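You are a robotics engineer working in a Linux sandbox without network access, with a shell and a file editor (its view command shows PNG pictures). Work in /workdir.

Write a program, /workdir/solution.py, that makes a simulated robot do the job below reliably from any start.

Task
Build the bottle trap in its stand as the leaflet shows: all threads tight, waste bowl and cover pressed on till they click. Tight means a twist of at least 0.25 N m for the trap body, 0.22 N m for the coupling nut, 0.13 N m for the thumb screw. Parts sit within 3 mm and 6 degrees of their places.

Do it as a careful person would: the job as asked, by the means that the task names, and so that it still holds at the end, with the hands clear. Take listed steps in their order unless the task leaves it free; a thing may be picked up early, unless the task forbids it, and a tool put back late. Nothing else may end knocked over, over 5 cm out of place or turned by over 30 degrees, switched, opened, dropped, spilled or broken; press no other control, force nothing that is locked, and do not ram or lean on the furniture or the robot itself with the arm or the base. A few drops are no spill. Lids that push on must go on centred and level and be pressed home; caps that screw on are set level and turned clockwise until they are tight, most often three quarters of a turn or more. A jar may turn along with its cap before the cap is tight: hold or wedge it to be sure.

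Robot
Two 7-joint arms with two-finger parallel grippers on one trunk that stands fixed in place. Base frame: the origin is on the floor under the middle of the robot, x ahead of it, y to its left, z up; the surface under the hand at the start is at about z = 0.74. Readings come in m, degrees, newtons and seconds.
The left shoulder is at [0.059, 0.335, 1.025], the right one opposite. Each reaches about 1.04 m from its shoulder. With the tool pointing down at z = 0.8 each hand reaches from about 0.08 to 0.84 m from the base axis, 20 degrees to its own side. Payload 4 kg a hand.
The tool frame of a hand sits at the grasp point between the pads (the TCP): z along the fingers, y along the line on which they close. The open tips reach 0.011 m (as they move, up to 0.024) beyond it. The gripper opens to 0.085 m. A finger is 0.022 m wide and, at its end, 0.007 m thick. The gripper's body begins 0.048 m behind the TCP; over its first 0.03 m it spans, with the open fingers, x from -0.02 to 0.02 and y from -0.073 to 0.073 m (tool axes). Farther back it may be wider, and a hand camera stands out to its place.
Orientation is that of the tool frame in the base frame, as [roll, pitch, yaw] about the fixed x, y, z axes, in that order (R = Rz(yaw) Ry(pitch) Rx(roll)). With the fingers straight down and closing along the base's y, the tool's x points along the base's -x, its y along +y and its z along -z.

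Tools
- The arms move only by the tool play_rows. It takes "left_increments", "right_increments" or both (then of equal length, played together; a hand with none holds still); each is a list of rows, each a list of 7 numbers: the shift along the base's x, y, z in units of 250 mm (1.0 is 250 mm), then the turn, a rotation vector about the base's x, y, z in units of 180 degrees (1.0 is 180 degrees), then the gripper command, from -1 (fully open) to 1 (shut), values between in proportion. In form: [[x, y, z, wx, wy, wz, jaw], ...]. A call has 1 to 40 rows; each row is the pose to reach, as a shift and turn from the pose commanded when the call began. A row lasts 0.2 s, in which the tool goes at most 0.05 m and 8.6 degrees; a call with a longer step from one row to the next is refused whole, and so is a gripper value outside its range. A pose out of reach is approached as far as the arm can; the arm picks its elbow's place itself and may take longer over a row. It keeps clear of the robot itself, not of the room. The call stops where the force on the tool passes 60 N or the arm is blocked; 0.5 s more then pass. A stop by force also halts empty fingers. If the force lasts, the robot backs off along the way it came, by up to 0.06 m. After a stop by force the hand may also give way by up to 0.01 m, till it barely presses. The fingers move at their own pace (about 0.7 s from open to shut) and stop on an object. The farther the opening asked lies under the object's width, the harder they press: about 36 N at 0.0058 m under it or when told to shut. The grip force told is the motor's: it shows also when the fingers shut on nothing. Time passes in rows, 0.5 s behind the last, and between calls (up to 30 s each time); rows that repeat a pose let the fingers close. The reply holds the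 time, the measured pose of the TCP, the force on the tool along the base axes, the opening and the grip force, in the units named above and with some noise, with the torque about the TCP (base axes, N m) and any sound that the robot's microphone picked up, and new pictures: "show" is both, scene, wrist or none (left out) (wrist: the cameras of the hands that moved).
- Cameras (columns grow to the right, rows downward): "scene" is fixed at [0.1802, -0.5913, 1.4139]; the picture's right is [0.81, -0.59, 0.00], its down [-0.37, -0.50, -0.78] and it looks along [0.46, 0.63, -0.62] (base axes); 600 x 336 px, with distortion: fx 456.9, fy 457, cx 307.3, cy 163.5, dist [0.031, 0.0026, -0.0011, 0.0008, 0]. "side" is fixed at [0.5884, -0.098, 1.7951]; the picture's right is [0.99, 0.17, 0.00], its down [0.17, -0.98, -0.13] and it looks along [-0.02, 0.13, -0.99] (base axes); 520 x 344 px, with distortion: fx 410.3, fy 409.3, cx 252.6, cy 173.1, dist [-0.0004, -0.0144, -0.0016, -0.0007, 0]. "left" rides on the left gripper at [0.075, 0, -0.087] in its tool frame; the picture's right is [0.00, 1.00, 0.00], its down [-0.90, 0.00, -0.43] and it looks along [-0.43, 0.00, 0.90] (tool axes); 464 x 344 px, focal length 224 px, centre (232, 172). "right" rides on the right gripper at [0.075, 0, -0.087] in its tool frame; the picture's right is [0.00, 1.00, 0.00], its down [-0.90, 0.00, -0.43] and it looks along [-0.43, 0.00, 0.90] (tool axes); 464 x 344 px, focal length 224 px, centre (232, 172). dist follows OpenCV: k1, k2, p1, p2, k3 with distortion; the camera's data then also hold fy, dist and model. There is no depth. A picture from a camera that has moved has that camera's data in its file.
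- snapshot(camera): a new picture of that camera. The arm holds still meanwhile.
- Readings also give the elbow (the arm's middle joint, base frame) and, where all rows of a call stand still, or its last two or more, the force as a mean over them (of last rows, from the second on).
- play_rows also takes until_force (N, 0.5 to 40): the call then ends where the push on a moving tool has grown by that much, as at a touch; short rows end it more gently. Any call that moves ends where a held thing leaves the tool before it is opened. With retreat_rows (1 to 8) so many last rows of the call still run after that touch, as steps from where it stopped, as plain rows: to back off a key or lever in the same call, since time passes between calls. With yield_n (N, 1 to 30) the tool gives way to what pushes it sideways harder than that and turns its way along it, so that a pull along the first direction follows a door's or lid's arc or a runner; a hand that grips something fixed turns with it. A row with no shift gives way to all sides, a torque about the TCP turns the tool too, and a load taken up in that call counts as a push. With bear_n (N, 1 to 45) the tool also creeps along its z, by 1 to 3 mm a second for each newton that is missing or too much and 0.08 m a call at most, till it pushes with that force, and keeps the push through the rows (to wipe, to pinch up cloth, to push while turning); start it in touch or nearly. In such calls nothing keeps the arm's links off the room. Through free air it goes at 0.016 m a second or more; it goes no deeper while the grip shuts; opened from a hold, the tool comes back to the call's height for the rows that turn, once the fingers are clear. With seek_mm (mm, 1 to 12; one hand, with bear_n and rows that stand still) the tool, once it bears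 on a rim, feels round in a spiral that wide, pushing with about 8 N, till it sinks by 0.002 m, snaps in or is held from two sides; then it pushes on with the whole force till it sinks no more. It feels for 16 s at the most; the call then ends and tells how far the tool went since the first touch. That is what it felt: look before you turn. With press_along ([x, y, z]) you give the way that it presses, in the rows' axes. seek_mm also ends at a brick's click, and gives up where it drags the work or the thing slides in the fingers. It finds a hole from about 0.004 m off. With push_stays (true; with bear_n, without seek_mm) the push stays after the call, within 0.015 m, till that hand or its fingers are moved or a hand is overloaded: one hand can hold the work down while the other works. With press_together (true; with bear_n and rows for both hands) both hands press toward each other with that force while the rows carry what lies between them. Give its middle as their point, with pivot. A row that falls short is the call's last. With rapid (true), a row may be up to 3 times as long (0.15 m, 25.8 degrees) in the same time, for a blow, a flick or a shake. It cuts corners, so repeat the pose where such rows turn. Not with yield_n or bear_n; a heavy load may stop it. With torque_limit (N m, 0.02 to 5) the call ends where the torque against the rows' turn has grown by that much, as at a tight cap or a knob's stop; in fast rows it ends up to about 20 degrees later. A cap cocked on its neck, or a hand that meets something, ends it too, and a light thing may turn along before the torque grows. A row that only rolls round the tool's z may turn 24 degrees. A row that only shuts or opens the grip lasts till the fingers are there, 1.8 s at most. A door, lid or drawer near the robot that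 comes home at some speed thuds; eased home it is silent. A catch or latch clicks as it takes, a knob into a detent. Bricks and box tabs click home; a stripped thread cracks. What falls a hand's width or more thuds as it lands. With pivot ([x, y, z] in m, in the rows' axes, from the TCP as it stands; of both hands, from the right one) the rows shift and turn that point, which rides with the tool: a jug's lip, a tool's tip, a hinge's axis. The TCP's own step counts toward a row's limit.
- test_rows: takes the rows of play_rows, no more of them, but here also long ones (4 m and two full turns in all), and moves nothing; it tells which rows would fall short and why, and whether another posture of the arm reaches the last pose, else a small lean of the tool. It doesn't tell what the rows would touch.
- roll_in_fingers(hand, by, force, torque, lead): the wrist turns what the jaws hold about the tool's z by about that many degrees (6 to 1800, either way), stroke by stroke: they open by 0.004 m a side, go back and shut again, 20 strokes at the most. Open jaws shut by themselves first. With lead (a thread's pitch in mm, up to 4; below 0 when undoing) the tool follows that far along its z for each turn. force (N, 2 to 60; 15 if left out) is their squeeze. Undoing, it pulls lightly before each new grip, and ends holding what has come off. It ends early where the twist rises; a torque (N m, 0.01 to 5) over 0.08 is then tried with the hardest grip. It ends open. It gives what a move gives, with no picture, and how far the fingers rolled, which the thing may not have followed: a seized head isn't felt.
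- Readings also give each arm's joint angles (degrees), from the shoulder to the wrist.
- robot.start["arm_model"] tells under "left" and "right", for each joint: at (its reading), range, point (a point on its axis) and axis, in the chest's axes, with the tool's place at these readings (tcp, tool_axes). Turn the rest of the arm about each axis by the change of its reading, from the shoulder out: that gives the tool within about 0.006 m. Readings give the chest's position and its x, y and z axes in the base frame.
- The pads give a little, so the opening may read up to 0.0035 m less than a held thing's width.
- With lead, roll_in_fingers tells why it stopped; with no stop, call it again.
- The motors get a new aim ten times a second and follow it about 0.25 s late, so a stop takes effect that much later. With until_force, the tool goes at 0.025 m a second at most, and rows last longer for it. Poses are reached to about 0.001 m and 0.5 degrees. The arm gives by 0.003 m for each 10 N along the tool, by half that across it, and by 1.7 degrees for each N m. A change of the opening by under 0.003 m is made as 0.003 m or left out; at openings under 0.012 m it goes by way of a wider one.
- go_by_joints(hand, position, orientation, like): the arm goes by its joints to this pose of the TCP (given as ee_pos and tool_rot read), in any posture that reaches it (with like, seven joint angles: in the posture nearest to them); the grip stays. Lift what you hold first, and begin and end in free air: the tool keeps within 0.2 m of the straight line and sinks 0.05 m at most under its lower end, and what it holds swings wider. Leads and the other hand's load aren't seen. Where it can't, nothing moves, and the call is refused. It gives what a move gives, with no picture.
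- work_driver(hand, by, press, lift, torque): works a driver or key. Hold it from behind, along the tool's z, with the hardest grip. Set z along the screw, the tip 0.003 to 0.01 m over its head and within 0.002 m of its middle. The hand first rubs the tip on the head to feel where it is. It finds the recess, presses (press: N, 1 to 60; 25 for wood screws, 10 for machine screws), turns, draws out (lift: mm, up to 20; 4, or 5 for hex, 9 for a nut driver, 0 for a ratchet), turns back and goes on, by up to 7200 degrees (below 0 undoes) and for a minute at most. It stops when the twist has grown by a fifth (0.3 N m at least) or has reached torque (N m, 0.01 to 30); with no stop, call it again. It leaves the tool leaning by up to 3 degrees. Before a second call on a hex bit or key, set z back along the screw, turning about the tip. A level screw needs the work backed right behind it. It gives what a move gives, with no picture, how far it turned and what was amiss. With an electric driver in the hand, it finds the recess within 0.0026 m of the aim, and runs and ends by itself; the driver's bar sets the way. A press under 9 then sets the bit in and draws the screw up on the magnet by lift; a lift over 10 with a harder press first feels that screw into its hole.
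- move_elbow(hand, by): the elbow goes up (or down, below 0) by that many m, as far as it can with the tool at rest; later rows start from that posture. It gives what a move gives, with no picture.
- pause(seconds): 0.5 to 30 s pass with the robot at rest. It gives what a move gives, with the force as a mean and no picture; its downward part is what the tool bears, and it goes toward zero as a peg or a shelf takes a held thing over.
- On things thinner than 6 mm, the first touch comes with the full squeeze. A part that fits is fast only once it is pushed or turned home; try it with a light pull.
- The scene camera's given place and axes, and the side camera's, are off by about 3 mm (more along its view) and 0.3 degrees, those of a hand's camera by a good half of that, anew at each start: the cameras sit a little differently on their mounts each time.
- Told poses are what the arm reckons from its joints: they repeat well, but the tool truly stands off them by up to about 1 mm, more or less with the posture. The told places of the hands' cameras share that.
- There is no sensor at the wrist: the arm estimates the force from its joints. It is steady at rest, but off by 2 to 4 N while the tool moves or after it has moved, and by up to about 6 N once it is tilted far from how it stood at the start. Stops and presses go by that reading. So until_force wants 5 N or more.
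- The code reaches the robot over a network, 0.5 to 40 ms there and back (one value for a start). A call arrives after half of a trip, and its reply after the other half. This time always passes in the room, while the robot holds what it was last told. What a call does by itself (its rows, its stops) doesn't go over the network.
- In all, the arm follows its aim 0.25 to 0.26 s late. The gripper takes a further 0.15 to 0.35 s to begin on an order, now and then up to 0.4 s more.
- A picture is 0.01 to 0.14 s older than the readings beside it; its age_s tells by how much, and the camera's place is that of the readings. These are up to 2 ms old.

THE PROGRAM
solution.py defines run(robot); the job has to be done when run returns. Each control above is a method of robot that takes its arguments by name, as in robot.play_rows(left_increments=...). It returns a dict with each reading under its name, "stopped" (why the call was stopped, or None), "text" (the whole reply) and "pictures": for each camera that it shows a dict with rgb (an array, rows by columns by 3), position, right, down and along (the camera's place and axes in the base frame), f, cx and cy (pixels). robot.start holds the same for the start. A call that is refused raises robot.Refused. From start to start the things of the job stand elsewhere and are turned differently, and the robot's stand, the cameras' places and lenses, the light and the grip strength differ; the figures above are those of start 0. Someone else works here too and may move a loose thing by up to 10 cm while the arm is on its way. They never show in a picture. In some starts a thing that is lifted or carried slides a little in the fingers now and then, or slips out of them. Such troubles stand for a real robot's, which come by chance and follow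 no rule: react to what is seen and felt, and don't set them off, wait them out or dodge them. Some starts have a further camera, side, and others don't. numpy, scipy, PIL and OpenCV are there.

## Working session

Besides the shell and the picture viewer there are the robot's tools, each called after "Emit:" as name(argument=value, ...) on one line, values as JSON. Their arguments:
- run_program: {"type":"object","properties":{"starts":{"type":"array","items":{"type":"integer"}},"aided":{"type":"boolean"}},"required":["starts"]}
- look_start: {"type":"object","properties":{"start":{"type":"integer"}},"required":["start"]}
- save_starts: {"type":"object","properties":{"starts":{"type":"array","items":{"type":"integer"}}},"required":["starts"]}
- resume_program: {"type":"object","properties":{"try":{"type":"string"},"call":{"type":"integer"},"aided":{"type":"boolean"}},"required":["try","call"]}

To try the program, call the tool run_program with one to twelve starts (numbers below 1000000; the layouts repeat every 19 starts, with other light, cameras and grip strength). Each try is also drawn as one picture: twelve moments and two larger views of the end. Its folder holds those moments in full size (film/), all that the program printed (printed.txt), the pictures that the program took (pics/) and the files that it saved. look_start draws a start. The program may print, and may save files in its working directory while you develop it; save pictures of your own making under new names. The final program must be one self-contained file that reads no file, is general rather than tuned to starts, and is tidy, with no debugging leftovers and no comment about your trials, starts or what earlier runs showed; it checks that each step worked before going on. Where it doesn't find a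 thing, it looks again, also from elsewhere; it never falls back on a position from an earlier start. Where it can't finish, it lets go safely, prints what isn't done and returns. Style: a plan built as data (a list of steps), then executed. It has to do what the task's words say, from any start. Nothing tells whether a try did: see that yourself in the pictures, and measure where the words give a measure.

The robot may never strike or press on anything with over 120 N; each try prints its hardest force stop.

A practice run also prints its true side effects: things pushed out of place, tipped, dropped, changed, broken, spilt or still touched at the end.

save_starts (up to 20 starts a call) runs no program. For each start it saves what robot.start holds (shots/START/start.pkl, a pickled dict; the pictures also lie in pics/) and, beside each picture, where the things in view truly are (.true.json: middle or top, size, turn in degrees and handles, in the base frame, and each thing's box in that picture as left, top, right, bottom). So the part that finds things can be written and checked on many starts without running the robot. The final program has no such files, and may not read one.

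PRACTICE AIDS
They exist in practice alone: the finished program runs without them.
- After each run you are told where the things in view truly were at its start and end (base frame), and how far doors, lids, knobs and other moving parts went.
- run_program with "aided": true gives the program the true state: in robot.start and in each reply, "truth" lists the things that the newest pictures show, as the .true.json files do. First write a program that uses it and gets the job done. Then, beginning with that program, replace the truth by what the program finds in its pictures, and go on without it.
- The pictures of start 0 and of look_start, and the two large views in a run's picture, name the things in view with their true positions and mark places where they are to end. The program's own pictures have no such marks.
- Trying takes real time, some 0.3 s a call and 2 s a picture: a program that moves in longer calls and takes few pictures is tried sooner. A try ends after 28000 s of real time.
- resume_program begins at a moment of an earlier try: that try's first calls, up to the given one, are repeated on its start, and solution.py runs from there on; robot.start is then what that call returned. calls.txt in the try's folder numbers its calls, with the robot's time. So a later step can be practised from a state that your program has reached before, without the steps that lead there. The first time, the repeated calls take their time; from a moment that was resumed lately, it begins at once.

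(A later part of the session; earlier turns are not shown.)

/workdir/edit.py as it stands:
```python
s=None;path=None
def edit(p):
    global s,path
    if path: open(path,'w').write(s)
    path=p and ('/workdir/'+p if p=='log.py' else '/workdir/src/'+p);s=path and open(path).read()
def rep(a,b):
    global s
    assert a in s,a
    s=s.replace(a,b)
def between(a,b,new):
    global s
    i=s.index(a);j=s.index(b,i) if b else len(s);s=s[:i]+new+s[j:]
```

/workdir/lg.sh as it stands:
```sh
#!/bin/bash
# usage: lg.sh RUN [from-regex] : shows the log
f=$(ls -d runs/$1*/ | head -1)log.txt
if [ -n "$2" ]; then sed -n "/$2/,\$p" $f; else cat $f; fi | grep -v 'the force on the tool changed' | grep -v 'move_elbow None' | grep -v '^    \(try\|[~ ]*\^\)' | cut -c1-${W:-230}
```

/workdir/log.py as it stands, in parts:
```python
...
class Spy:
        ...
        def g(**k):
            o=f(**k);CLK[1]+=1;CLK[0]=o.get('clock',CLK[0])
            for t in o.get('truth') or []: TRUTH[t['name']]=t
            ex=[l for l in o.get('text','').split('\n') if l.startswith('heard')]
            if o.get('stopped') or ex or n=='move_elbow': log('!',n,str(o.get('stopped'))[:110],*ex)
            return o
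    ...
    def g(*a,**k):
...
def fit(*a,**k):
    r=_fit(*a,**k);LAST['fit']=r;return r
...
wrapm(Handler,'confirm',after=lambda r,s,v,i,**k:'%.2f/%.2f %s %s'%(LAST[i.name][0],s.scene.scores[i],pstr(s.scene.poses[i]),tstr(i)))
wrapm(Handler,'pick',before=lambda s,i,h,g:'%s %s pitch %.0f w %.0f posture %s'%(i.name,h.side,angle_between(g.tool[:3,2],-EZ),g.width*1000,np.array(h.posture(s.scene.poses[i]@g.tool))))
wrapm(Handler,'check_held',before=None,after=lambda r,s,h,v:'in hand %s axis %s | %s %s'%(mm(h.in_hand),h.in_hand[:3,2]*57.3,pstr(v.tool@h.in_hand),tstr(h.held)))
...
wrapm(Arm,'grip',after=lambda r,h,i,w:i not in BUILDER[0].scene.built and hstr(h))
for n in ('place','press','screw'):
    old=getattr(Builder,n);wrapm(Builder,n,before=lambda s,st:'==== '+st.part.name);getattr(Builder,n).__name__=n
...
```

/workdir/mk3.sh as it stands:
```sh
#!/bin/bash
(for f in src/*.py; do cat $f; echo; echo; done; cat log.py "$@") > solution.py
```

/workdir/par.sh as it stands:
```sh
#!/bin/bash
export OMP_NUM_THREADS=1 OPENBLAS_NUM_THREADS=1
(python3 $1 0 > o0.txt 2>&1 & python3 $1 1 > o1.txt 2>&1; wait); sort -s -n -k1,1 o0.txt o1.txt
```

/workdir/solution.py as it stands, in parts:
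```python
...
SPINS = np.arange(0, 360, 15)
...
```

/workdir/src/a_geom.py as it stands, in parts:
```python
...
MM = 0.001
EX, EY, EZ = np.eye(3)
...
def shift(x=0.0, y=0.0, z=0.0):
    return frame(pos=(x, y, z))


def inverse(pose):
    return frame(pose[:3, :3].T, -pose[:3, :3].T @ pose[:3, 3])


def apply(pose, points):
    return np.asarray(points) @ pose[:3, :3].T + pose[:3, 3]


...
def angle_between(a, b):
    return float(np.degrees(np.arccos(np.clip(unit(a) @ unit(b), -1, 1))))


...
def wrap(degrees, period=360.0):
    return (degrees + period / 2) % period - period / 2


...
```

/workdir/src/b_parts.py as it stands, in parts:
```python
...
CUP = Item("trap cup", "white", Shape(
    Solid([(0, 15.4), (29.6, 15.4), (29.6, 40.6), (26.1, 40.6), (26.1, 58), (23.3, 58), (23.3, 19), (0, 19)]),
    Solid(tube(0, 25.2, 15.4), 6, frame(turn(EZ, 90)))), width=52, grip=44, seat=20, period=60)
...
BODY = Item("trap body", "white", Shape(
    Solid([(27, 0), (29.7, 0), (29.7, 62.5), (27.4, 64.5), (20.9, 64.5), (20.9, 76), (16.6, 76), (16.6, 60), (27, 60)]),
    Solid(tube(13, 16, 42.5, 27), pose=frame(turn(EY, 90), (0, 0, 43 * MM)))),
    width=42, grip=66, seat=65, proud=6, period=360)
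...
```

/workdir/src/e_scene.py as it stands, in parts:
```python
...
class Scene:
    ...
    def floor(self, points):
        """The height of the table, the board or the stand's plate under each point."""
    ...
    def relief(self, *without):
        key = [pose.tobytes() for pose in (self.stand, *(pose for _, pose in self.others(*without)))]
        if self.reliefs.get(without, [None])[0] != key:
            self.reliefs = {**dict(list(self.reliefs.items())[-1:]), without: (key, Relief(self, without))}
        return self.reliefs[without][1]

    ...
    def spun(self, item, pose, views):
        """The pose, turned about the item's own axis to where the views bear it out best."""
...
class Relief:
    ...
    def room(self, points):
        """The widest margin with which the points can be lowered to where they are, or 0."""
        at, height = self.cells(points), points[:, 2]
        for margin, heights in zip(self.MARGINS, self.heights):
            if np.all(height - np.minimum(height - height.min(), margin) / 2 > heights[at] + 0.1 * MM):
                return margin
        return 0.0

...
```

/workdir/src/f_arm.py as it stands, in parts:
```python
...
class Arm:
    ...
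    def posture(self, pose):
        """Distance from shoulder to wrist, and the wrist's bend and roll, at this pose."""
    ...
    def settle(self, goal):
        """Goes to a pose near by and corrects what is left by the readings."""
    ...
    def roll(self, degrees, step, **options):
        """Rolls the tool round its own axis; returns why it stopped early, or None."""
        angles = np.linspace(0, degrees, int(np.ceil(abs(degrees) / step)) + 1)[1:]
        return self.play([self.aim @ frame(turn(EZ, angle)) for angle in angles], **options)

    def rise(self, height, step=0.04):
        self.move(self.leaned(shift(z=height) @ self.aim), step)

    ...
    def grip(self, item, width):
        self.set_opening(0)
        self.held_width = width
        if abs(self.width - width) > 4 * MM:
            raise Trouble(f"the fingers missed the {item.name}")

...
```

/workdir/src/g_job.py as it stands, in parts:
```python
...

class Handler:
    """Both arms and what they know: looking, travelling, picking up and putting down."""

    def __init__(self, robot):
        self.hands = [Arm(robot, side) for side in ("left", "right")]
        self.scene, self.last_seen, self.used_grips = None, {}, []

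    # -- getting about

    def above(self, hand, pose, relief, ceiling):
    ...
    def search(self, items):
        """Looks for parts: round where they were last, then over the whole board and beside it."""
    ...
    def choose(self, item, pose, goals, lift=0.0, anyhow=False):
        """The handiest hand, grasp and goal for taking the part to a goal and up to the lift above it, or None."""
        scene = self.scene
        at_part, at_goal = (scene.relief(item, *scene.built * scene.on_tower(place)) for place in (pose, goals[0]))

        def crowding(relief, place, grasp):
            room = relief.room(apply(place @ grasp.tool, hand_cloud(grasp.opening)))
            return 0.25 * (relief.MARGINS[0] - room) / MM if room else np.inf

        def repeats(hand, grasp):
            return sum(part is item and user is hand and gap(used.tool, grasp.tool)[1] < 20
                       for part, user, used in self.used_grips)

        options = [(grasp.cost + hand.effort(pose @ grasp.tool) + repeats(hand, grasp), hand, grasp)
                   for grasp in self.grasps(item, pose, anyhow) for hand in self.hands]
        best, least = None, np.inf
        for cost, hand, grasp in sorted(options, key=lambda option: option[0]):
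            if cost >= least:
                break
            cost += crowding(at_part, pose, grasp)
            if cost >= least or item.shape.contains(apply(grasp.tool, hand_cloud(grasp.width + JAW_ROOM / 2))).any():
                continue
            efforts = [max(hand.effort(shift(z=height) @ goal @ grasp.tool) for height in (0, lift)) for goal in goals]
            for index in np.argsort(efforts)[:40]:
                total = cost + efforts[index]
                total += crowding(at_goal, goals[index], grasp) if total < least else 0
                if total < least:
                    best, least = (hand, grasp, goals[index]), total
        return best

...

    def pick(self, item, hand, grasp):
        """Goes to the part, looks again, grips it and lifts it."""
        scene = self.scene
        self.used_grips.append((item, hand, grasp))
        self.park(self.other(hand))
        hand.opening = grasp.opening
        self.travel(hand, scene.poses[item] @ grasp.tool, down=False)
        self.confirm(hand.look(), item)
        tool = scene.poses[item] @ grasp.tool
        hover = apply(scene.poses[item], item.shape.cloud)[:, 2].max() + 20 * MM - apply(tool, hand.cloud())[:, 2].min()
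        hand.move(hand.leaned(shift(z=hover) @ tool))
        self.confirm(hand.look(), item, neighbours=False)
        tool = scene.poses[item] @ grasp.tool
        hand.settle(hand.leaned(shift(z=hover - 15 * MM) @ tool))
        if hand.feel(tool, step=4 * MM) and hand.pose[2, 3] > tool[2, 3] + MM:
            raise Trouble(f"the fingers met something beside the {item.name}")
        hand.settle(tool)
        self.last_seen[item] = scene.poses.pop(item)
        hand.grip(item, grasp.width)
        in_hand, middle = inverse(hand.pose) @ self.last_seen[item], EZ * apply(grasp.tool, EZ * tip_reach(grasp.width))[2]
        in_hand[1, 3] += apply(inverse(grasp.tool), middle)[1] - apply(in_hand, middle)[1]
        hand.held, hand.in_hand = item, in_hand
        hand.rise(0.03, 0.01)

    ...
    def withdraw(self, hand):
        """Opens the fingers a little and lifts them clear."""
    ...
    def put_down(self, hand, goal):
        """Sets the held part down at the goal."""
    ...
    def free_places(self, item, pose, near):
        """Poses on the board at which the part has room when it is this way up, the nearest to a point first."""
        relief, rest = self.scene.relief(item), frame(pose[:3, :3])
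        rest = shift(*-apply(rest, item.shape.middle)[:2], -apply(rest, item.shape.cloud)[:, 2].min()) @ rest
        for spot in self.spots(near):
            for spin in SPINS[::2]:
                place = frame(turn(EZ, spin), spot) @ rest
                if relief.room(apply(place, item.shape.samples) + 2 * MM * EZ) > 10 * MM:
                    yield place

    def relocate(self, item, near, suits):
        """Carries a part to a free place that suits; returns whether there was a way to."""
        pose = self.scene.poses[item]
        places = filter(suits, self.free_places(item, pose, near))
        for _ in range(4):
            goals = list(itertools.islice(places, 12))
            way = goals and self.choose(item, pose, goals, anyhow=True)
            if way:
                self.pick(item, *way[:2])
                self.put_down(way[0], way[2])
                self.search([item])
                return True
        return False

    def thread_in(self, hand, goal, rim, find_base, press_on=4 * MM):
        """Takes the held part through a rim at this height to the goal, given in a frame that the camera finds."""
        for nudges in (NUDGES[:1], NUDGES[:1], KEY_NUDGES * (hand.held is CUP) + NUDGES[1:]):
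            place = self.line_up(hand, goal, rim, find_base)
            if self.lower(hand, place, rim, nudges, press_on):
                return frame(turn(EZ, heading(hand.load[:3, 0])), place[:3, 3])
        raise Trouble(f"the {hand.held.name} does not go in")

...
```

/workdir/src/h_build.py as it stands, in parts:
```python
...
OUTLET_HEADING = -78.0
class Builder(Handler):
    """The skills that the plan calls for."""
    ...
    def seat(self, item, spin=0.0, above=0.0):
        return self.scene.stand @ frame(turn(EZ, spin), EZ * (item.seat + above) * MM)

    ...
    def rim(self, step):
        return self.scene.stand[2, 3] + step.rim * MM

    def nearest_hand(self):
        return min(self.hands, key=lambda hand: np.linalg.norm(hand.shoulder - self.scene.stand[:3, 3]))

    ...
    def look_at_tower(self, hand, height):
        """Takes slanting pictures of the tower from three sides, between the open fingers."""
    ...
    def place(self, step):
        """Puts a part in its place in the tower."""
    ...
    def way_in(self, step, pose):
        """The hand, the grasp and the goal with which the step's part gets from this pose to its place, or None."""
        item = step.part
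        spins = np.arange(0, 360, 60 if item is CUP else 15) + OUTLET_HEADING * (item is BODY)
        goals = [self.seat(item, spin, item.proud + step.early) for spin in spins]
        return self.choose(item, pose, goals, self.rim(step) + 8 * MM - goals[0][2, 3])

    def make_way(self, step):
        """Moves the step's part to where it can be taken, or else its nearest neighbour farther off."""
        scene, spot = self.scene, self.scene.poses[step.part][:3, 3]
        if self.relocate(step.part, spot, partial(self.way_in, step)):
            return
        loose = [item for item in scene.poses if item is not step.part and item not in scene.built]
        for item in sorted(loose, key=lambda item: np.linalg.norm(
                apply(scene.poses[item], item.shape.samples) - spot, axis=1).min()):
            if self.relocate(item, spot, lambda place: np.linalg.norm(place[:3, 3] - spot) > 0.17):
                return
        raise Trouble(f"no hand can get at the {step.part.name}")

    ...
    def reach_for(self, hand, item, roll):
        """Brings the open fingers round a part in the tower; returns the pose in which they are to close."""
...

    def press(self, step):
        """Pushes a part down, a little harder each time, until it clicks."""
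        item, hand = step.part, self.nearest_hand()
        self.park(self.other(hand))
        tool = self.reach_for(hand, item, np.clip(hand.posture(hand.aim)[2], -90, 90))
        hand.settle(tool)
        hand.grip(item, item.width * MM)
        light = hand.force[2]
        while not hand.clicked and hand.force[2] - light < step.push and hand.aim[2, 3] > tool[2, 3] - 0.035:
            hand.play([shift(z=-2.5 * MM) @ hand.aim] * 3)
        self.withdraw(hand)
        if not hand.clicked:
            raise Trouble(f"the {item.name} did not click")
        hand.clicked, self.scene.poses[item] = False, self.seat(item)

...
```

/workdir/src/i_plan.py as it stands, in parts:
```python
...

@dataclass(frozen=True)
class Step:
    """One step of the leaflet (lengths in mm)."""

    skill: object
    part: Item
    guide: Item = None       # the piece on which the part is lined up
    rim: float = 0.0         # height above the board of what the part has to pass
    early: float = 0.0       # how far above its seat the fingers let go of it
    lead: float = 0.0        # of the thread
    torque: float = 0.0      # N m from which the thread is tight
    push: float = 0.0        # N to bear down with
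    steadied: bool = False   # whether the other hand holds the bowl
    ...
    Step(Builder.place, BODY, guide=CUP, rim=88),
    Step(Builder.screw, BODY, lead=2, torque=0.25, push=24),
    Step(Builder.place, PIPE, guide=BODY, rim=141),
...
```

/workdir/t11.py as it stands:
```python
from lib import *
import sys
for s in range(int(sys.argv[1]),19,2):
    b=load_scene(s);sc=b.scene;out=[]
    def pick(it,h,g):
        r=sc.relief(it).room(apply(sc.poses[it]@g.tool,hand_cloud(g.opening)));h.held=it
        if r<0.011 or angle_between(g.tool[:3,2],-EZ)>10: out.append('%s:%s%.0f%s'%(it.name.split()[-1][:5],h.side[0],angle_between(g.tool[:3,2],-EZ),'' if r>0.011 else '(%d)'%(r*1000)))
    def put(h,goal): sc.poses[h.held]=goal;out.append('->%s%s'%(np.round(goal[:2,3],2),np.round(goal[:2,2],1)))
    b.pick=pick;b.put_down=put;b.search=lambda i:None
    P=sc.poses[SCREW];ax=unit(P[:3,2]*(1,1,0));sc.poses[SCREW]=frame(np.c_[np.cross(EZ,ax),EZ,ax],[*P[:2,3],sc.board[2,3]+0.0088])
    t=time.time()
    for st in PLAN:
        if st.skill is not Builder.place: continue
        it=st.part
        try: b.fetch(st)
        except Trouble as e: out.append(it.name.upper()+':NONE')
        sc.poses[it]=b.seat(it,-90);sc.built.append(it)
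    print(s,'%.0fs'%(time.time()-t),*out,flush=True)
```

```bash
cd /workdir; cat > ed1.py <<'E'
from edit import *
edit('g_job.py')
rep('''class Handler:
''','''@dataclass(frozen=True)
class Way:
    """How a part can be taken to a goal, and how awkward that is."""

    cost: float
    hand: Arm
    grasp: Grasp
    goal: np.ndarray


class Handler:
''')
rep('"""The handiest hand, grasp and goal for taking the part to a goal and up to the lift above it, or None."""','"""The handiest way to take the part from the pose to one of the goals and the lift above it, or None."""')
rep("best, least = (hand, grasp, goals[index]), total","best, least = Way(total, hand, grasp, goals[index]), total")
rep('''    def pick(self, item, hand, grasp):''','''    def pick(self, item, way):''')
rep('''        scene = self.scene
        self.used_grips.append''','''        scene, hand, grasp = self.scene, way.hand, way.grasp
        self.used_grips.append''')
rep('''                if relief.room(apply(place, item.shape.samples) + 2 * MM * EZ) > 10 * MM:
''','''                points = apply(place, item.shape.samples)
                if relief.room(points + 2 * MM * EZ) > 10 * MM and self.scene.floor(points).min() > spot[2] - MM:
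''')
between('    def relocate(','    def thread_in(','''    def relocate(self, item, drawback):
        """Carries a part to a free place with a small drawback; returns whether there was a way to."""
        pose = self.scene.poses[item]
        places = ((drawback(place), place) for place in self.free_places(item, pose, pose[:3, 3]))
        places = sorted(itertools.islice((pair for pair in places if pair[0] < np.inf), 80), key=lambda pair: pair[0])
        for first in range(0, len(places), 10):
            way = self.choose(item, pose, [place for _, place in places[first:first + 10]], anyhow=True)
            if way:
                self.pick(item, way)
                self.put_down(way.hand, way.goal)
                self.search([item])
                return True
        return False

''')
edit('h_build.py')
rep('''"""The hand, the grasp and the goal with which the step's part gets from this pose to its place, or None."""''','''"""The way by which the step's part gets from this pose to its place, or None."""''')
between("        if self.relocate(step.part, spot","        loose =","""        if self.relocate(step.part, lambda place: getattr(self.way_in(step, place), "cost", np.inf)):
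            return
""")
rep("self.relocate(item, spot, lambda place: np.linalg.norm(place[:3, 3] - spot) > 0.17)","self.relocate(item, lambda place: 0 if np.linalg.norm(place[:3, 3] - spot) > 0.17 else np.inf)")
rep('''                self.pick(item, *way[:2])
                return way[0], inverse(scene.stand) @ way[2]
''','''                self.pick(item, way)
                return way.hand, inverse(scene.stand) @ way.goal
''')
edit('log.py')
rep("before=lambda s,i,h,g:'%s %s pitch %.0f w %.0f posture %s'%(i.name,h.side,angle_between(g.tool[:3,2],-EZ),g.width*1000,np.array(h.posture(s.scene.poses[i]@g.tool))))","before=lambda s,i,w:'%s %s pitch %.0f w %.0f cost %.1f posture %s -> %s'%(i.name,w.hand.side,angle_between(w.grasp.tool[:3,2],-EZ),w.grasp.width*1000,w.cost,np.array(w.hand.posture(s.scene.poses[i]@w.grasp.tool)),np.array(w.hand.posture(w.goal@w.grasp.tool))))")
edit(None)
E
python3 ed1.py; sed -i 's/def pick(it,h,g):/def pick(it,w):\n        h,g=w.hand,w.grasp/' t11.py; time timeout 550 ./par.sh t11.py
```

```text
0 6s screw:r90 ->[ 0.58 -0.29][-0.5  0.8] screw:r40
1 4s screw:r50
2 6s body:l105(8) ->[0.46 0.23][-0.5 -0.9] body:l40 screw:l40
3 8s body:l90 ->[0.56 0.06][-1.  0.] body:r40 screw:l90 ->[ 0.5  -0.17][-0.6  0.8] screw:l40
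4 8s body:l90 ->[0.51 0.13][-0.2 -1. ] body:r70 screw:r105 ->[ 0.67 -0.27][-0.4 -0.9] screw:r40
5 5s body:l60 screw:r50
6 5s body:l90 ->[0.58 0.22][-0.9 -0.3] body:r40 screw:r40
7 4s screw:l70(4)
8 29s ->[0.6  0.04][-0. -0.] body:l90 ->[0.59 0.06][-1.  -0.2] body:r40 nut:l18 screw:r70(8)
9 6s screw:r105 ->[ 0.54 -0.3 ][-0.4 -0.9] screw:r40
10 6s body:l90 ->[0.5  0.21][-0.4 -0.9] body:r40 screw:r40
11 7s body:l90 ->[0.57 0.12][-0.9 -0.4] body:r40 ring:l6(8) screw:r50(4)
12 4s screw:r50
13 6s body:l90 ->[0.66 0.28][-0.7  0.7] body:l40 screw:r70(8)
14 7s body:l90 ->[0.5 0.2][-0.6 -0.8] body:r40 strai:r13 screw:r90(8) ->[ 0.49 -0.28][-0.8  0.6] screw:l40
15 8s body:l90 ->[0.61 0.17][-0.4 -0.9] body:r70 screw:r90 ->[ 0.53 -0.29][-0.7  0.7] screw:r50
16 4s body:r50 screw:r40
17 7s body:l90 ->[0.56 0.22][-0.3  1. ] body:l40 screw:r50
18 6s body:l90 ->[0.5 0.1][-1.   0.1] body:r40 screw:l40
real	1m22.771s
user	2m16.339s
sys	0m1.847s
```

```bash
cd /workdir; cat > ed1.py <<'E'
from edit import *
edit('h_build.py')
rep("spins = np.arange(0, 360, 60 if item is CUP else 15) + OUTLET_HEADING * (item is BODY)","spins = SPINS[::4] if item is CUP else SPINS")
rep('''    def press(self, step):''','''    def point(self, step):
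        """Eases the body off its thread and turns it so that the outlet will end up as the leaflet has it."""
        scene, hand = self.scene, self.nearest_hand()
        views = self.look_at_tower(hand, self.rim(step) + BODY.height)
        pose, others = scene.poses.pop(BODY), scene.others(BODY)
        spin = self.spin(fit(BODY.shape, scene.spun(BODY, pose, views), views, (2, 2, 1, 0.3, 0.3, 10), others))
        scene.poses[BODY], wanted = self.seat(BODY, spin, BODY.proud), wrap(spin - OUTLET_HEADING)
        hand.settle(self.reach_for(hand, BODY, -wanted / 2))
        hand.grip(BODY, BODY.width * MM)
        hand.rise(2 * MM)
        hand.roll(wanted, 12)
        hand.settle(shift(z=-1.5 * MM) @ hand.aim)
        scene.poses[BODY] = self.seat(BODY, OUTLET_HEADING, BODY.proud)
        self.withdraw(hand)

    def press(self, step):''')
edit('i_plan.py')
rep('''    Step(Builder.screw, BODY''','''    Step(Builder.point, BODY, rim=71),
    Step(Builder.screw, BODY''')
edit('log.py')
rep("('place','press','screw')","('place','press','screw','point')")
edit(None)
E
python3 ed1.py; ./mk3.sh
```

```text
(no output)
```

Emit:
run_program(starts=[1,2,3,5], aided=true)

```text
start 1: the program ran to its end; ended at 1758 s after 1310 calls; force stops 0; side effects: none; picture: runs/047_start1/film.png
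truly, at the start (base frame, m): trap cup middle [0.459, -0.011, 0.785], turned -23.0 degrees; hair sieve middle [0.491, 0.117, 0.78], turned 179.0 degrees; cup seal middle [0.641, 0.131, 0.765], turned -90.0 degrees; dip pipe middle [0.547, 0.255, 0.819], turned 146.0 degrees; pipe washer middle [0.461, 0.221, 0.766], turned -90.0 degrees; slip ring middle [0.461, 0.306, 0.765], turned -90.0 degrees; waste gasket middle [0.551, -0.129, 0.765], turned -90.0 degrees; fibre washer middle [0.641, -0.129, 0.765], turned -90.0 degrees; waste strainer middle [0.487, -0.256, 0.765], turned -54.0 degrees; trap body middle [0.641, 0.241, 0.794], turned 90.0 degrees; coupling nut middle [0.641, 0.339, 0.77], turned 60.0 degrees; waste bowl middle [0.461, -0.129, 0.78], turned -90.0 degrees; thumb screw middle [0.662, -0.206, 0.765], turned 86.0 degrees; waste cover middle [0.632, -0.294, 0.765], turned -53.0 degrees; trap stand middle [0.586, 0.001, 0.773], turned -90.0 degrees; trap parts board middle [0.546, 0.001, 0.759], turned -90.0 degrees
truly, at the end (base frame, m): trap cup middle [0.586, 0.002, 0.805], turned -152.0 degrees; hair sieve middle [0.585, 0.001, 0.819], turned 118.0 degrees; cup seal middle [0.586, 0.001, 0.818], turned -152.0 degrees; dip pipe middle [0.586, 0.001, 0.888], turned 148.0 degrees; pipe washer middle [0.586, 0.001, 0.903], turned -118.0 degrees; slip ring middle [0.585, 0.001, 0.909], turned -64.0 degrees; waste gasket middle [0.586, 0.001, 0.976], turned -90.0 degrees; fibre washer middle [0.586, 0.002, 0.981], turned -136.0 degrees; waste strainer middle [0.586, 0.002, 0.976], turned -39.0 degrees; trap body middle [0.606, 0.002, 0.859], turned 1.0 degrees; coupling nut middle [0.586, 0.002, 0.901], turned 14.0 degrees; waste bowl middle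 [0.586, 0.001, 0.958], turned -91.0 degrees; thumb screw middle [0.574, 0.154, 0.765], turned -162.0 degrees; waste cover middle [0.632, -0.293, 0.765], turned -53.0 degrees; brown mailer left front ear middle [0.42, -0.561, 0.741], turned to -0.0 degrees (shut 90.0, open 0.0); brown mailer left inner wall middle [0.509, -0.483, 0.741], turned to 0.0 degrees (shut 90.0, open 0.0)
truly, parts that move: brown mailer left inner wall turns from 90 (shut) to 0 (open) degrees: 0 at the start, 0 to 0 on the way, 0 at the end; brown mailer left front ear turns from 90 (shut) to 0 (open) degrees: -0 at the start, -0 to -0 on the way, -0 at the end; brown mailer left wall top turns from 90 (shut) to 0 (open) degrees: 0 at the start, 0 to 0 on the way, 0 at the end
Stopped: the stand is not where it was. Not done: place the thumb screw, screw the thumb screw, place the waste cover, press the waste cover

start 2: the program ran to its end; ended at 1971 s after 1474 calls; force stops 0; side effects: none; picture: runs/047_start2/film.png
truly, at the start (base frame, m): trap cup middle [0.461, 0.181, 0.785], turned -90.0 degrees; hair sieve middle [0.551, 0.181, 0.78], turned -90.0 degrees; cup seal middle [0.641, 0.181, 0.765], turned -90.0 degrees; dip pipe middle [0.623, 0.267, 0.819], turned -53.0 degrees; pipe washer middle [0.461, 0.271, 0.766], turned -90.0 degrees; slip ring middle [0.461, 0.356, 0.765], turned -90.0 degrees; waste gasket middle [0.551, -0.079, 0.765], turned -90.0 degrees; fibre washer middle [0.641, -0.079, 0.765], turned -90.0 degrees; waste strainer middle [0.456, -0.228, 0.765], turned 28.0 degrees; trap body middle [0.637, 0.352, 0.781], turned -2.0 degrees; coupling nut middle [0.543, 0.391, 0.77], turned -122.0 degrees; waste bowl middle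 [0.461, -0.079, 0.78], turned -90.0 degrees; thumb screw middle [0.477, 0.039, 0.765], turned 21.0 degrees; waste cover middle [0.667, -0.196, 0.765], turned 148.0 degrees; trap stand middle [0.586, 0.051, 0.773], turned -90.0 degrees; trap parts board middle [0.546, 0.051, 0.759], turned -90.0 degrees
truly, at the end (base frame, m): trap cup middle [0.583, 0.05, 0.805], turned 32.0 degrees; hair sieve middle [0.584, 0.049, 0.819], turned 12.0 degrees; cup seal middle [0.583, 0.05, 0.818], turned 38.0 degrees; dip pipe middle [0.584, 0.05, 0.888], turned -75.0 degrees; pipe washer middle [0.584, 0.05, 0.903], turned -117.0 degrees; slip ring middle [0.584, 0.049, 0.909], turned 179.0 degrees; waste gasket middle [0.584, 0.049, 0.976], turned -93.0 degrees; fibre washer middle [0.583, 0.05, 0.981], turned -114.0 degrees; waste strainer middle [0.584, 0.05, 0.976], turned 45.0 degrees; trap body middle [0.58, 0.03, 0.859], turned -101.0 degrees; coupling nut middle [0.583, 0.05, 0.901], turned -80.0 degrees; waste bowl middle [0.584, 0.05, 0.958], turned -71.0 degrees; thumb screw middle [0.555, -0.216, 0.765], turned 158.0 degrees; waste cover middle [0.667, -0.196, 0.765], turned 148.0 degrees; brown mailer left front ear middle [0.42, -0.511, 0.741], turned to -0.0 degrees (shut 90.0, open 0.0); brown mailer left inner wall middle [0.509, -0.433, 0.741], turned to 0.0 degrees (shut 90.0, open 0.0)
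truly, parts that move: brown mailer left front ear turns from 90 (shut) to 0 (open) degrees: -0 at the start, -0 to -0 on the way, -0 at the end; brown mailer left inner wall turns from 90 (shut) to 0 (open) degrees: 0 at the start, 0 to 0 on the way, 0 at the end; brown mailer left wall top turns from 90 (shut) to 0 (open) degrees: 0 at the start, 0 to 0 on the way, 0 at the end
Stopped: the right hand did not arrive (it fell short). Not done: place the thumb screw, screw the thumb screw, place the waste cover, press the waste cover

start 3: the program ran to its end; ended at 1656 s after 1270 calls; force stops 0; side effects: none; picture: runs/047_start3/film.png
truly, at the start (base frame, m): trap cup middle [0.511, 0.081, 0.785], turned -90.0 degrees; hair sieve middle [0.586, 0.11, 0.78], turned -15.0 degrees; cup seal middle [0.691, 0.081, 0.765], turned -90.0 degrees; dip pipe middle [0.601, 0.171, 0.819], turned -90.0 degrees; pipe washer middle [0.511, 0.171, 0.766], turned -90.0 degrees; slip ring middle [0.511, 0.256, 0.765], turned -90.0 degrees; waste gasket middle [0.601, -0.179, 0.765], turned -90.0 degrees; fibre washer middle [0.691, -0.179, 0.765], turned -90.0 degrees; waste strainer middle [0.526, -0.265, 0.765], turned -136.0 degrees; trap body middle [0.679, 0.189, 0.781], turned -93.0 degrees; coupling nut middle [0.686, 0.299, 0.77], turned -109.0 degrees; waste bowl middle [0.685, -0.343, 0.78], turned 93.0 degrees; thumb screw middle [0.53, -0.153, 0.765], turned -88.0 degrees; waste cover middle [0.537, -0.365, 0.765], turned -23.0 degrees; trap stand middle [0.636, -0.049, 0.773], turned -90.0 degrees; trap parts board middle [0.596, -0.049, 0.759], turned -90.0 degrees
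truly, at the end (base frame, m): trap cup middle [0.637, -0.047, 0.805], turned 151.0 degrees; hair sieve middle [0.637, -0.046, 0.819], turned -86.0 degrees; cup seal middle [0.638, -0.047, 0.818], turned -164.0 degrees; dip pipe middle [0.637, -0.047, 0.888], turned -96.0 degrees; pipe washer middle [0.637, -0.047, 0.903], turned -129.0 degrees; slip ring middle [0.637, -0.047, 0.909], turned -61.0 degrees; waste gasket middle [0.637, -0.047, 0.976], turned -76.0 degrees; fibre washer middle [0.637, -0.047, 0.981], turned 1.0 degrees; waste strainer middle [0.637, -0.047, 0.976], turned -120.0 degrees; trap body middle [0.657, -0.046, 0.859], turned 3.0 degrees; coupling nut middle [0.637, -0.047, 0.901], turned -149.0 degrees; waste bowl middle [0.637, -0.047, 0.958], turned 126.0 degrees; thumb screw middle [0.546, -0.235, 0.765], turned -24.0 degrees; waste cover middle [0.537, -0.365, 0.765], turned -23.0 degrees; brown mailer left front ear middle [0.47, -0.611, 0.741], turned to -0.0 degrees (shut 90.0, open 0.0); brown mailer left inner wall middle [0.559, -0.533, 0.741], turned to 0.0 degrees (shut 90.0, open 0.0)
truly, parts that move: brown mailer left inner wall turns from 90 (shut) to 0 (open) degrees: 0 at the start, 0 to 0 on the way, 0 at the end; brown mailer left front ear turns from 90 (shut) to 0 (open) degrees: -0 at the start, -0 to -0 on the way, -0 at the end
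Stopped: the stand is not where it was. Not done: place the thumb screw, screw the thumb screw, place the waste cover, press the waste cover

start 5: the program ran to its end; ended at 1736 s after 1267 calls; force stops 0; side effects: none; picture: runs/047_start5/film.png
truly, at the start (base frame, m): trap cup middle [0.51, -0.166, 0.785], turned 88.0 degrees; hair sieve middle [0.71, 0.284, 0.78], turned -87.0 degrees; cup seal middle [0.691, 0.081, 0.765], turned -90.0 degrees; dip pipe middle [0.625, 0.203, 0.819], turned -100.0 degrees; pipe washer middle [0.511, 0.171, 0.766], turned -90.0 degrees; slip ring middle [0.511, 0.256, 0.765], turned -90.0 degrees; waste gasket middle [0.601, -0.179, 0.765], turned -90.0 degrees; fibre washer middle [0.691, -0.179, 0.765], turned -90.0 degrees; waste strainer middle [0.511, -0.269, 0.765], turned -90.0 degrees; trap body middle [0.748, 0.163, 0.775], turned -180.0 degrees; coupling nut middle [0.523, 0.08, 0.77], turned 165.0 degrees; waste bowl middle [0.507, -0.086, 0.78], turned -82.0 degrees; thumb screw middle [0.561, -0.326, 0.765], turned -47.0 degrees; waste cover middle [0.688, -0.307, 0.765], turned -170.0 degrees; fudge box middle [0.646, -0.462, 0.749], turned -3.0 degrees; trap parts board middle [0.596, -0.049, 0.759], turned -90.0 degrees
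truly, at the end (base frame, m): trap cup middle [0.636, -0.047, 0.805], turned -3.0 degrees; hair sieve middle [0.636, -0.048, 0.819], turned -150.0 degrees; cup seal middle [0.636, -0.047, 0.818], turned -143.0 degrees; dip pipe middle [0.636, -0.047, 0.888], turned -145.0 degrees; pipe washer middle [0.636, -0.047, 0.903], turned -107.0 degrees; slip ring middle [0.636, -0.047, 0.909], turned -64.0 degrees; waste gasket middle [0.636, -0.046, 0.976], turned -4.0 degrees; fibre washer middle [0.636, -0.046, 0.981], turned -1.0 degrees; waste strainer middle [0.636, -0.046, 0.976], turned -75.0 degrees; trap body middle [0.655, -0.051, 0.859], turned -11.0 degrees; coupling nut middle [0.636, -0.047, 0.901], turned 137.0 degrees; waste bowl middle [0.636, -0.047, 0.958], turned -97.0 degrees; thumb screw middle [0.584, -0.317, 0.765], turned -48.0 degrees; waste cover middle [0.688, -0.307, 0.765], turned -170.0 degrees; brown mailer left front ear middle [0.47, -0.611, 0.741], turned to -0.0 degrees (shut 90.0, open 0.0); brown mailer left inner wall middle [0.559, -0.533, 0.741], turned to 0.0 degrees (shut 90.0, open 0.0)
truly, parts that move: brown mailer left inner wall turns from 90 (shut) to 0 (open) degrees: 0 at the start, 0 to 0 on the way, 0 at the end; brown mailer left front ear turns from 90 (shut) to 0 (open) degrees: -0 at the start, -0 to -0 on the way, -0 at the end
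Stopped: moved: thumb screw. Not done: place the thumb screw, screw the thumb screw, place the waste cover, press the waste cover
```

```bash
cd /workdir; W=200 ./lg.sh 047_start1 '==== trap body' | sed -n '1,/==== dip pipe/p' | grep -v '^ *[0-9]* *[0-9.]* *!'; for s in 1 2 3 5; do echo; grep -E '####|level_ring$|level_ring ' runs/047_start$s/log.txt | cut -c1-110; done
```

```text
 212  311.1  place ==== trap body
 212  311.1    pick trap body left pitch 0 w 42 cost 3.8 posture [ 0.61 62.    3.89] -> [ 0.66 76.27 -2.42]
 217  324.4      confirm: 0.75/0.78 [640.8 221.  755.8] yaw 89.4 tilt 0.2 TRUE [641. 221.] yaw 90.0 tilt 0 z [0.756, 0.832]
 220  326.5      confirm: 0.73/0.78 [640.7 221.3 755.8] yaw 89.2 tilt 0.2 TRUE [641. 221.] yaw 90.0 tilt 0 z [0.756, 0.832]
 227  333.3      grip: l [640.7 221.7 844.6] F[-0.8 -0.3  1.5] T[ 0.07 -0.14 -0.04] w 41.6 g 35
 231  338.6    check_held: in hand [-0.   1.2 88.8] axis [  0.04   0.05 -57.3 ] | [538.1  27.1 855.5] yaw 75.3 tilt 0.2 TRUE [538.  27.] yaw 76.0 tilt 0 z [0.856, 0.932]
 231  338.6    find_tower: stand 0.78 [586.    1.  755.7] yaw -0.1 tilt 0.0 | trap cup [586.1   1.5 775.7] yaw 60.3 tilt 0.0 TRUE [586.   2.] yaw -90.0 tilt 0 z [0.776, 0.834]
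 236  345.3    feel: False l [587.    2.5 915.4] F[-1.4  1.2  6.3] T[-0.04 -0.01  0.14] w 41.6 g 35 goal [586.6   2.7 911.5] foot 826.6
 236  345.3    let_go  part [586.4   1.  826.6] yaw 75.3 tilt 0.3
 241  349.1    inspect: True 0.70 [586.3   0.8 826.7] yaw 75.0 tilt 0.4 vs [586.1   1.5 826.7] TRUE [586.   2.] yaw 76.0 tilt 0 z [0.827, 0.903]
 241  349.1  point ==== trap body
 260  378.8    find_tower: stand 0.78 [585.9   1.  755.7] yaw -0.2 tilt 0.0 | trap body [586.6   0.8 826.7] yaw 75.6 tilt 0.0 TRUE [586.   2.] yaw 76.0 tilt 0 z [0.827, 0.903]
 283  400.7  screw ==== trap body
 291  421.6    find_tower: stand 0.79 [585.2  -0.7 755.7] yaw 0.0 tilt 0.0 | trap body [585.5  -0.1 826.7] yaw -77.9 tilt 0.0 TRUE [586.   1.] yaw -76.0 tilt 0 z [0.826, 0.902]
 306  439.6    stroke: twist 0.00 left 810 r [585.7   0.8 915.1] F[ 1.2 -1.7  1.1] T[0.04 0.18 0.16] w 52.1 g 0 yaw -102.6
 319  458.1    stroke: twist 0.00 left 540 r [585.9  -0.1 912. ] F[ 0.1 -1.2  0.9] T[ 0.04  0.09 -0.02] w 52.1 g 0 yaw -102.3
 326  472.6    stroke: twist 0.00 left 270 r [586.    0.4 910.5] F[ 0.  -1.5  2.5] T[0.01 0.01 0.11] w 52.1 g 0 yaw -102.3
 350  504.1    stroke: twist 0.48 left 49 r [587.8  -3.1 906.9] F[1.2 0.7 2.5] T[-0.22  0.15  0.08] w 52.5 g 0 yaw -53.8
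 375  531.7    stroke: twist 0.37 left 33 r [589.8  -2.6 907.8] F[ 1.  -0.3  1.8] T[-0.2   0.28 -0.05] w 51.7 g 0 yaw 151.6
 376  532.6  place ==== dip pipe

 173  256.8  recover #### Trouble('the cup seal does not sit right')
 176  263.4    level_ring 
 403  561.7  recover #### TowerMoved('the stand is not where it was')
 515  694.5  recover #### Trouble('the pipe washer does not sit right')
 518  700.7    level_ring 
 991 1254.3  recover #### Trouble('moved: thumb screw')
1010 1284.2  recover #### TowerMoved('the stand is not where it was')
1056 1360.0  recover #### TowerMoved('the stand is not where it was')
1104 1431.2  recover #### TowerMoved('the stand is not where it was')
1151 1513.5  recover #### Trouble('moved: thumb screw')
1184 1561.9  recover #### TowerMoved('the stand is not where it was')
1241 1649.0  recover #### TowerMoved('the stand is not where it was')

 176  251.8  recover #### Trouble('the cup seal does not sit right')
 179  258.2    level_ring 
 216  307.6  recover #### Trouble('the cup seal does not sit right')
 219  314.6    level_ring 
 252  361.4  recover #### Trouble('the cup seal does not sit right')
 255  367.9    level_ring 
 289  413.2  recover #### Trouble('the cup seal does not sit right')
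 292  420.6    level_ring 
 488  704.5  recover #### TowerMoved('the stand is not where it was')
 812 1125.7  recover #### Trouble('the right hand did not arrive (it fell short)')
1133 1491.6  recover #### Trouble('the right hand did not arrive (it fell short)')
1137 1498.8    level_ring 
1275 1661.8  recover #### Trouble('the right hand did not arrive (it fell short)')
1311 1716.0  recover #### TowerMoved('the stand is not where it was')
1364 1802.7  recover #### TowerMoved('the stand is not where it was')
1395 1858.1  recover #### Trouble('the right hand did not arrive (it fell short)')
1400 1865.6  recover #### Trouble('the right hand did not arrive (it fell short)')
1434 1905.7  recover #### TowerMoved('the stand is not where it was')
1466 1961.6  recover #### Trouble('the right hand did not arrive (it fell short)')

 416  571.6  recover #### TowerMoved('the stand is not where it was')
1011 1273.8  recover #### Trouble('moved: thumb screw')
1033 1307.5  recover #### Trouble('moved: thumb screw')
1054 1340.7  recover #### Trouble('moved: thumb screw')
1076 1375.6  recover #### Trouble('moved: thumb screw')
1102 1412.5  recover #### TowerMoved('the stand is not where it was')
1152 1486.4  recover #### TowerMoved('the stand is not where it was')
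1205 1562.3  recover #### TowerMoved('the stand is not where it was')

 175  255.6  recover #### Trouble('the cup seal does not sit right')
 178  263.1    level_ring 
 243  352.7  recover #### TowerMoved('the stand is not where it was')
 464  661.0  recover #### TowerMoved('the stand is not where it was')
 853 1159.8  recover #### Trouble('moved: waste gasket')
 879 1191.5  recover #### Trouble('the fingers missed the waste gasket')
1074 1420.4  recover #### Trouble('moved: thumb screw')
1095 1455.9  recover #### Trouble('moved: thumb screw')
1126 1495.7  recover #### TowerMoved('the stand is not where it was')
1173 1576.9  recover #### Trouble('moved: thumb screw')
1197 1616.2  recover #### Trouble('moved: thumb screw')
1219 1653.2  recover #### Trouble('moved: thumb screw')
1241 1691.5  recover #### Trouble('moved: thumb screw')
```

```bash
cd /workdir; for s in 2 3 5; do W=190 ./lg.sh 047_start$s '==== trap body' | sed -n '1,/==== dip pipe/p' | grep -v '^ *[0-9]* *[0-9.]* *!' | grep -v 'confirm\|twist 0.00'; echo; done
```

```text
 327  465.7  place ==== trap body
 327  465.7    relocate trap body
 327  465.7    relocate coupling nut
 327  465.7      pick coupling nut left pitch 0 w 51 cost 3.2 posture [ 0.49 40.83 51.19] -> [  0.48  39.08 -88.33]
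 350  491.5        grip: l [543.  390.8 790.3] F[-1.1 -1.7 -1. ] T[ 0.47 -0.15 -0.01] w 50.2 g 44
 356  501.1      check_held: in hand [-0.8 -1.  34.5] axis [  0.29  -0.05 -57.3 ] | [513.3 224.3 903.3] yaw 119.8 tilt 0.3 TRUE [514. 225.] yaw -2.0 tilt 0 z [0.903, 0.932]
 358  505.4      feel: False l [516.8 225.3 790.3] F[-0.9 -0.4  5.1] T[ 0.22 -0.16  0.  ] w 50.2 g 45 goal [515.7 225.4 786.6] foot 755.8
 358  505.4      let_go  part [515.6 224.8 755.8] yaw 119.8 tilt 0.3
 361  508.2      search ['coupling nut']
 374  525.8      search: [('coupling nut', '[514.9 224.2 756. ] yaw 5.6 tilt 0.0', 'TRUE [516. 225.] yaw -2.0 tilt 0 z [0.756, 0.785]')]
 374  525.8    relocate trap body
 374  525.8      pick trap body left pitch 90 w 59 cost 3.8 posture [  0.57  50.95 -83.12] -> [  0.44  33.81 -46.64]
 388  548.5        grip: l [618.3 378.8 796. ] F[ 0.7 -0.7 -0.5] T[0.18 0.19 0.06] w 58.5 g 44
 392  554.4      check_held: in hand [11.3 -0.6  9.4] axis [-57.3   -0.23   0.05] | [479.7 199.5 934.2] yaw -64.2 tilt 91.5 TRUE [455. 164.] yaw -63.0 tilt 90 z [0.889, 0.968]
 394  559.4      feel: True l [470.9 193.7 795.7] F[-1.4 -0.3  1.1] T[ 0.2  -0.09 -0.08] w 58.5 g 44 goal [470.1 193.7 792.6] foot 786.5
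 394  559.4      let_go  part [481.  199.2 786.5] yaw -64.2 tilt 91.5
 396  561.6      search ['trap body']
 409  579.6      search: [('trap body', '[480.5 198.4 786.7] yaw -62.7 tilt 90.7', 'TRUE [456. 164.] yaw -63.0 tilt 90 z [0.741, 0.821]')]
 409  579.6    pick trap body right pitch 40 w 42 cost 3.8 posture [  0.4   41.42 -15.32] -> [  0.52  35.91 -93.6 ]
 424  617.9      grip: r [398.7 156.9 791.4] F[ 0.1  0.1 -1.3] T[ 0.09 -0.17  0.01] w 41.0 g 44
 431  631.7    check_held: in hand [-53.5  -0.   73. ] axis [ 36.85  -0.06 -43.88] | [568.2  -2.7 855.5] yaw 150.1 tilt 0.2 TRUE [568.  -1.] yaw 150.0 tilt 1 z [0.854, 0.931]
 431  631.7    find_tower: stand 0.70 [584.8  49.2 755.9] yaw 0.2 tilt 0.0 | trap cup [585.7  49.6 775.9] yaw 60.1 tilt 0.0 TRUE [586.  51.] yaw -90.0 tilt 0 z [0.776, 0.834]
 439  640.9    feel: True r [584.1  43.6 918.8] F[ 0.8 -0.7  1.6] T[ 0.06 -0.03  0.16] w 41.0 g 44 goal [584.   43.8 913.2] foot 828.5
 439  640.9    let_go  part [586.   49.3 828.5] yaw 149.7 tilt 0.1
 443  643.9    inspect: True 0.83 [584.9  50.1 827.1] yaw 149.9 tilt 0.5 vs [585.7  49.6 826.9] TRUE [585.  52.] yaw 150.0 tilt 0 z [0.827, 0.903]
 443  643.9  point ==== trap body
 462  678.0    find_tower: stand 0.73 [584.3  50.2 755.9] yaw -0.0 tilt 0.0 | trap body [584.3  51.4 826.9] yaw 149.4 tilt 0.0 TRUE [585.  52.] yaw 150.0 tilt 0 z [0.827, 0.903]
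 484  699.9  screw ==== trap body
 488  704.5  recover #### TowerMoved('the stand is not where it was')
 504  728.8  screw ==== trap body
 511  741.3    find_tower: stand 0.76 [581.1  50.2 755.9] yaw -56.8 tilt 0.0 | trap body [581.3  50.2 826.9] yaw -134.7 tilt 0.0 TRUE [582.  51.] yaw -82.0 tilt 0 z [0.827, 0.903]
 578  835.0    stroke: twist 0.48 left 0 l [583.4  50.8 907.5] F[-0.5 -1.2 -0.2] T[ 0.29 -0.09 -0.02] w 52.4 g 0 yaw 90.5
 597  852.3    stroke: twist 0.52 left 0 l [583.5  50.4 906. ] F[-1.4  0.4  0.4] T[ 0.06 -0.08 -0.09] w 52.1 g 0 yaw 101.2
 598  854.0  place ==== dip pipe

 178  263.2  place ==== trap body
 178  263.2    relocate trap body
 178  263.2      pick trap body left pitch 90 w 59 cost 4.2 posture [ 0.66 65.83 -8.95] -> [  0.56  49.41 -29.75]
 201  287.9        grip: l [706.4 206.6 795.3] F[-0.4  1.3 -1.4] T[-0.25  0.01 -0.08] w 58.8 g 36
 205  292.5      check_held: in hand [12.1  0.4  9.2] axis [-57.3    0.04  -0.12] | [544.2  42.8 933.5] yaw -92.0 tilt 90.7 TRUE [504.  25.] yaw -94.0 tilt 90 z [0.889, 0.968]
 207  297.5      feel: True l [532.4  43.9 795.4] F[0.2 0.3 0.1] T[-0.08 -0.04 -0.16] w 58.8 g 37 goal [532.2  43.8 791.6] foot 786.3
 207  297.5      let_go  part [544.6  43.1 786.3] yaw -92.0 tilt 90.6
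 209  299.8      search ['trap body']
 223  319.4      search: [('trap body', '[544.   41.4 787. ] yaw -92.9 tilt 91.1', 'TRUE [505.  25.] yaw -94.0 tilt 90 z [0.741, 0.821]')]
 223  319.4    pick trap body right pitch 40 w 42 cost 3.7 posture [  0.43  47.86 -22.5 ] -> [ 0.49 28.33 91.48]
 249  362.5      grip: r [454.6  46.1 791.2] F[1.1 0.4 0.4] T[0.03 0.26 0.07] w 41.2 g 37
 255  375.3    check_held: in hand [-53.2   0.3  73. ] axis [ 36.62  -0.46 -44.07] | [580.  -46.4 855. ] yaw 75.6 tilt 0.1 TRUE [580. -44.] yaw 76.0 tilt 1 z [0.855, 0.932]
 255  375.3    find_tower: stand 0.74 [635.1 -50.5 755.7] yaw 0.1 tilt 0.0 | trap cup [635.6 -50.5 775.7] yaw 60.0 tilt 0.0 TRUE [636. -49.] yaw -151.0 tilt 0 z [0.776, 0.834]
 265  385.7    feel: False r [630.1 -50.8 916.7] F[0.8 0.6 6.2] T[-0.28  0.38  0.26] w 41.2 g 36 goal [629.9 -50.7 912.9] foot 826.5
 265  385.7    let_go  part [636.1 -50.8 826.5] yaw 75.1 tilt 0.2
 270  391.0    inspect: True 0.81 [635.9 -50.4 826.7] yaw 75.7 tilt 0.1 vs [635.6 -50.5 826.7] TRUE [636. -48.] yaw 76.0 tilt 0 z [0.827, 0.903]
 270  391.0  point ==== trap body
 287  414.9    find_tower: stand 0.75 [635.3 -50.1 755.7] yaw -0.0 tilt 0.0 | trap body [635.9 -49.8 826.7] yaw 75.8 tilt 0.0 TRUE [636. -48.] yaw 76.0 tilt 0 z [0.827, 0.903]
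 310  436.8  screw ==== trap body
 314  444.6    find_tower: stand 0.79 [636.  -49.5 755.7] yaw -0.5 tilt 0.0 | trap body [635.9 -49.3 826.7] yaw -78.0 tilt 0.0 TRUE [637. -47.] yaw -78.0 tilt 0 z [0.826, 0.902]
 373  523.8    stroke: twist 0.56 left 121 r [637.9 -48.1 907.7] F[-0.1  0.2  0.5] T[-0.11 -0.13  0.23] w 52.4 g 0 yaw 12.1
 388  540.2    stroke: twist 0.62 left 58 r [637.1 -48.7 907. ] F[-0.2 -0.5 -0.3] T[-0.08 -0.1   0.08] w 51.7 g 0 yaw 99.2
 389  541.2  place ==== dip pipe

 210  302.6  place ==== trap body
 210  302.6    pick trap body left pitch 60 w 42 cost 5.1 posture [ 0.71 76.11 99.72] -> [ 0.41 33.2   5.12]
 235  335.0      grip: l [767.3 212.7 782.7] F[2.5 1.4 0.2] T[-0.08  0.34 -0.14] w 41.4 g 28
 243  352.7    check_held: in hand [68.6  0.6 54.6] axis [-49.76  -0.25 -28.42] | [684.9 -74.6 856. ] yaw 75.1 tilt 0.2 TRUE [686. -72.] yaw 76.0 tilt 0 z [0.854, 0.931]
 243  352.7  recover #### TowerMoved('the stand is not where it was')
 245  355.4    put_away trap body
 252  369.6      check_held: in hand [73.8  0.8 49.6] axis [-49.78  -0.67 -28.36] | [ 546.2 -174.   939.4] yaw -90.0 tilt 90.0 TRUE [ 508. -192.] yaw -90.0 tilt 90 z [0.895, 0.979]
 254  373.6      feel: True l [ 455.2 -174.5  799. ] F[-0.4  1.   2.1] T[ 0.02  0.06 -0.01] w 41.4 g 27 goal [ 455.5 -174.4  788.4] foot 792.8
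 254  373.6      let_go  part [ 543.8 -173.5  792.8] yaw -89.5 tilt 90.2
 272  403.0  place ==== trap body
 272  403.0    pick trap body left pitch 40 w 42 cost 4.1 posture [ 0.54 49.15 46.02] -> [ 0.53 28.28 79.09]
 290  434.0      grip: l [ 453.6 -177.5  791.7] F[-1.  -0.1  0. ] T[-0.01 -0.24 -0.15] w 42.2 g 28
 296  445.1    check_held: in hand [-54.3  -0.3  72.8] axis [ 37.04   0.05 -43.72] | [609.   -0.7 854.9] yaw 45.1 tilt 0.4 TRUE [610.   1.] yaw 35.0 tilt 2 z [0.854, 0.933]
 296  445.1    find_tower: stand 0.70 [635.7 -48.8 755.7] yaw -0.2 tilt 0.0 | trap cup [635.4 -48.4 775.7] yaw 59.9 tilt 0.0 TRUE [636. -48.] yaw 30.0 tilt 0 z [0.776, 0.834]
 301  452.0    feel: True l [632.2 -44.5 917.7] F[-0.5  1.3  1.9] T[-0.16  0.11  0.02] w 42.2 g 28 goal [632.3 -43.6 913.4] foot 827.1
 301  452.0    let_go  part [634.8 -49.8 827.1] yaw 45.0 tilt 0.4
 305  455.2    inspect: False 0.81 [637.  -46.8 826.6] yaw 45.0 tilt 0.8 vs [635.4 -48.4 826.7] TRUE [637. -48.] yaw 35.0 tilt 0 z [0.827, 0.903]
 317  472.4    examine: True 0.50/0.74 [635.4 -48.4 826.7] yaw 45.0 tilt 0.0 TRUE [637. -48.] yaw 35.0 tilt 0 z [0.827, 0.903]
 317  472.4  point ==== trap body
 332  499.1    find_tower: stand 0.77 [636.2 -48.1 755.7] yaw 0.2 tilt 0.0 | trap body [636.5 -47.8 826.7] yaw 34.7 tilt 0.0 TRUE [637. -48.] yaw 35.0 tilt 0 z [0.827, 0.903]
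 359  526.1  screw ==== trap body
 364  534.6    find_tower: stand 0.79 [636.2 -48.1 755.7] yaw 0.1 tilt 0.0 | trap body [636.  -48.2 826.7] yaw -77.9 tilt 0.0 TRUE [636. -48.] yaw -78.0 tilt 0 z [0.826, 0.902]
 417  608.1    stroke: twist 0.54 left 58 r [637.1 -48.1 906.3] F[0.  0.3 1. ] T[-0.25 -0.13 -0.09] w 52.2 g 0 yaw -50.6
 434  626.5    stroke: twist 0.71 left 54 r [636.9 -47.7 906.5] F[-1.   0.4  0.3] T[-0.03 -0.24 -0.11] w 52.9 g 0 yaw 157.1
 435  627.6  place ==== dip pipe
```

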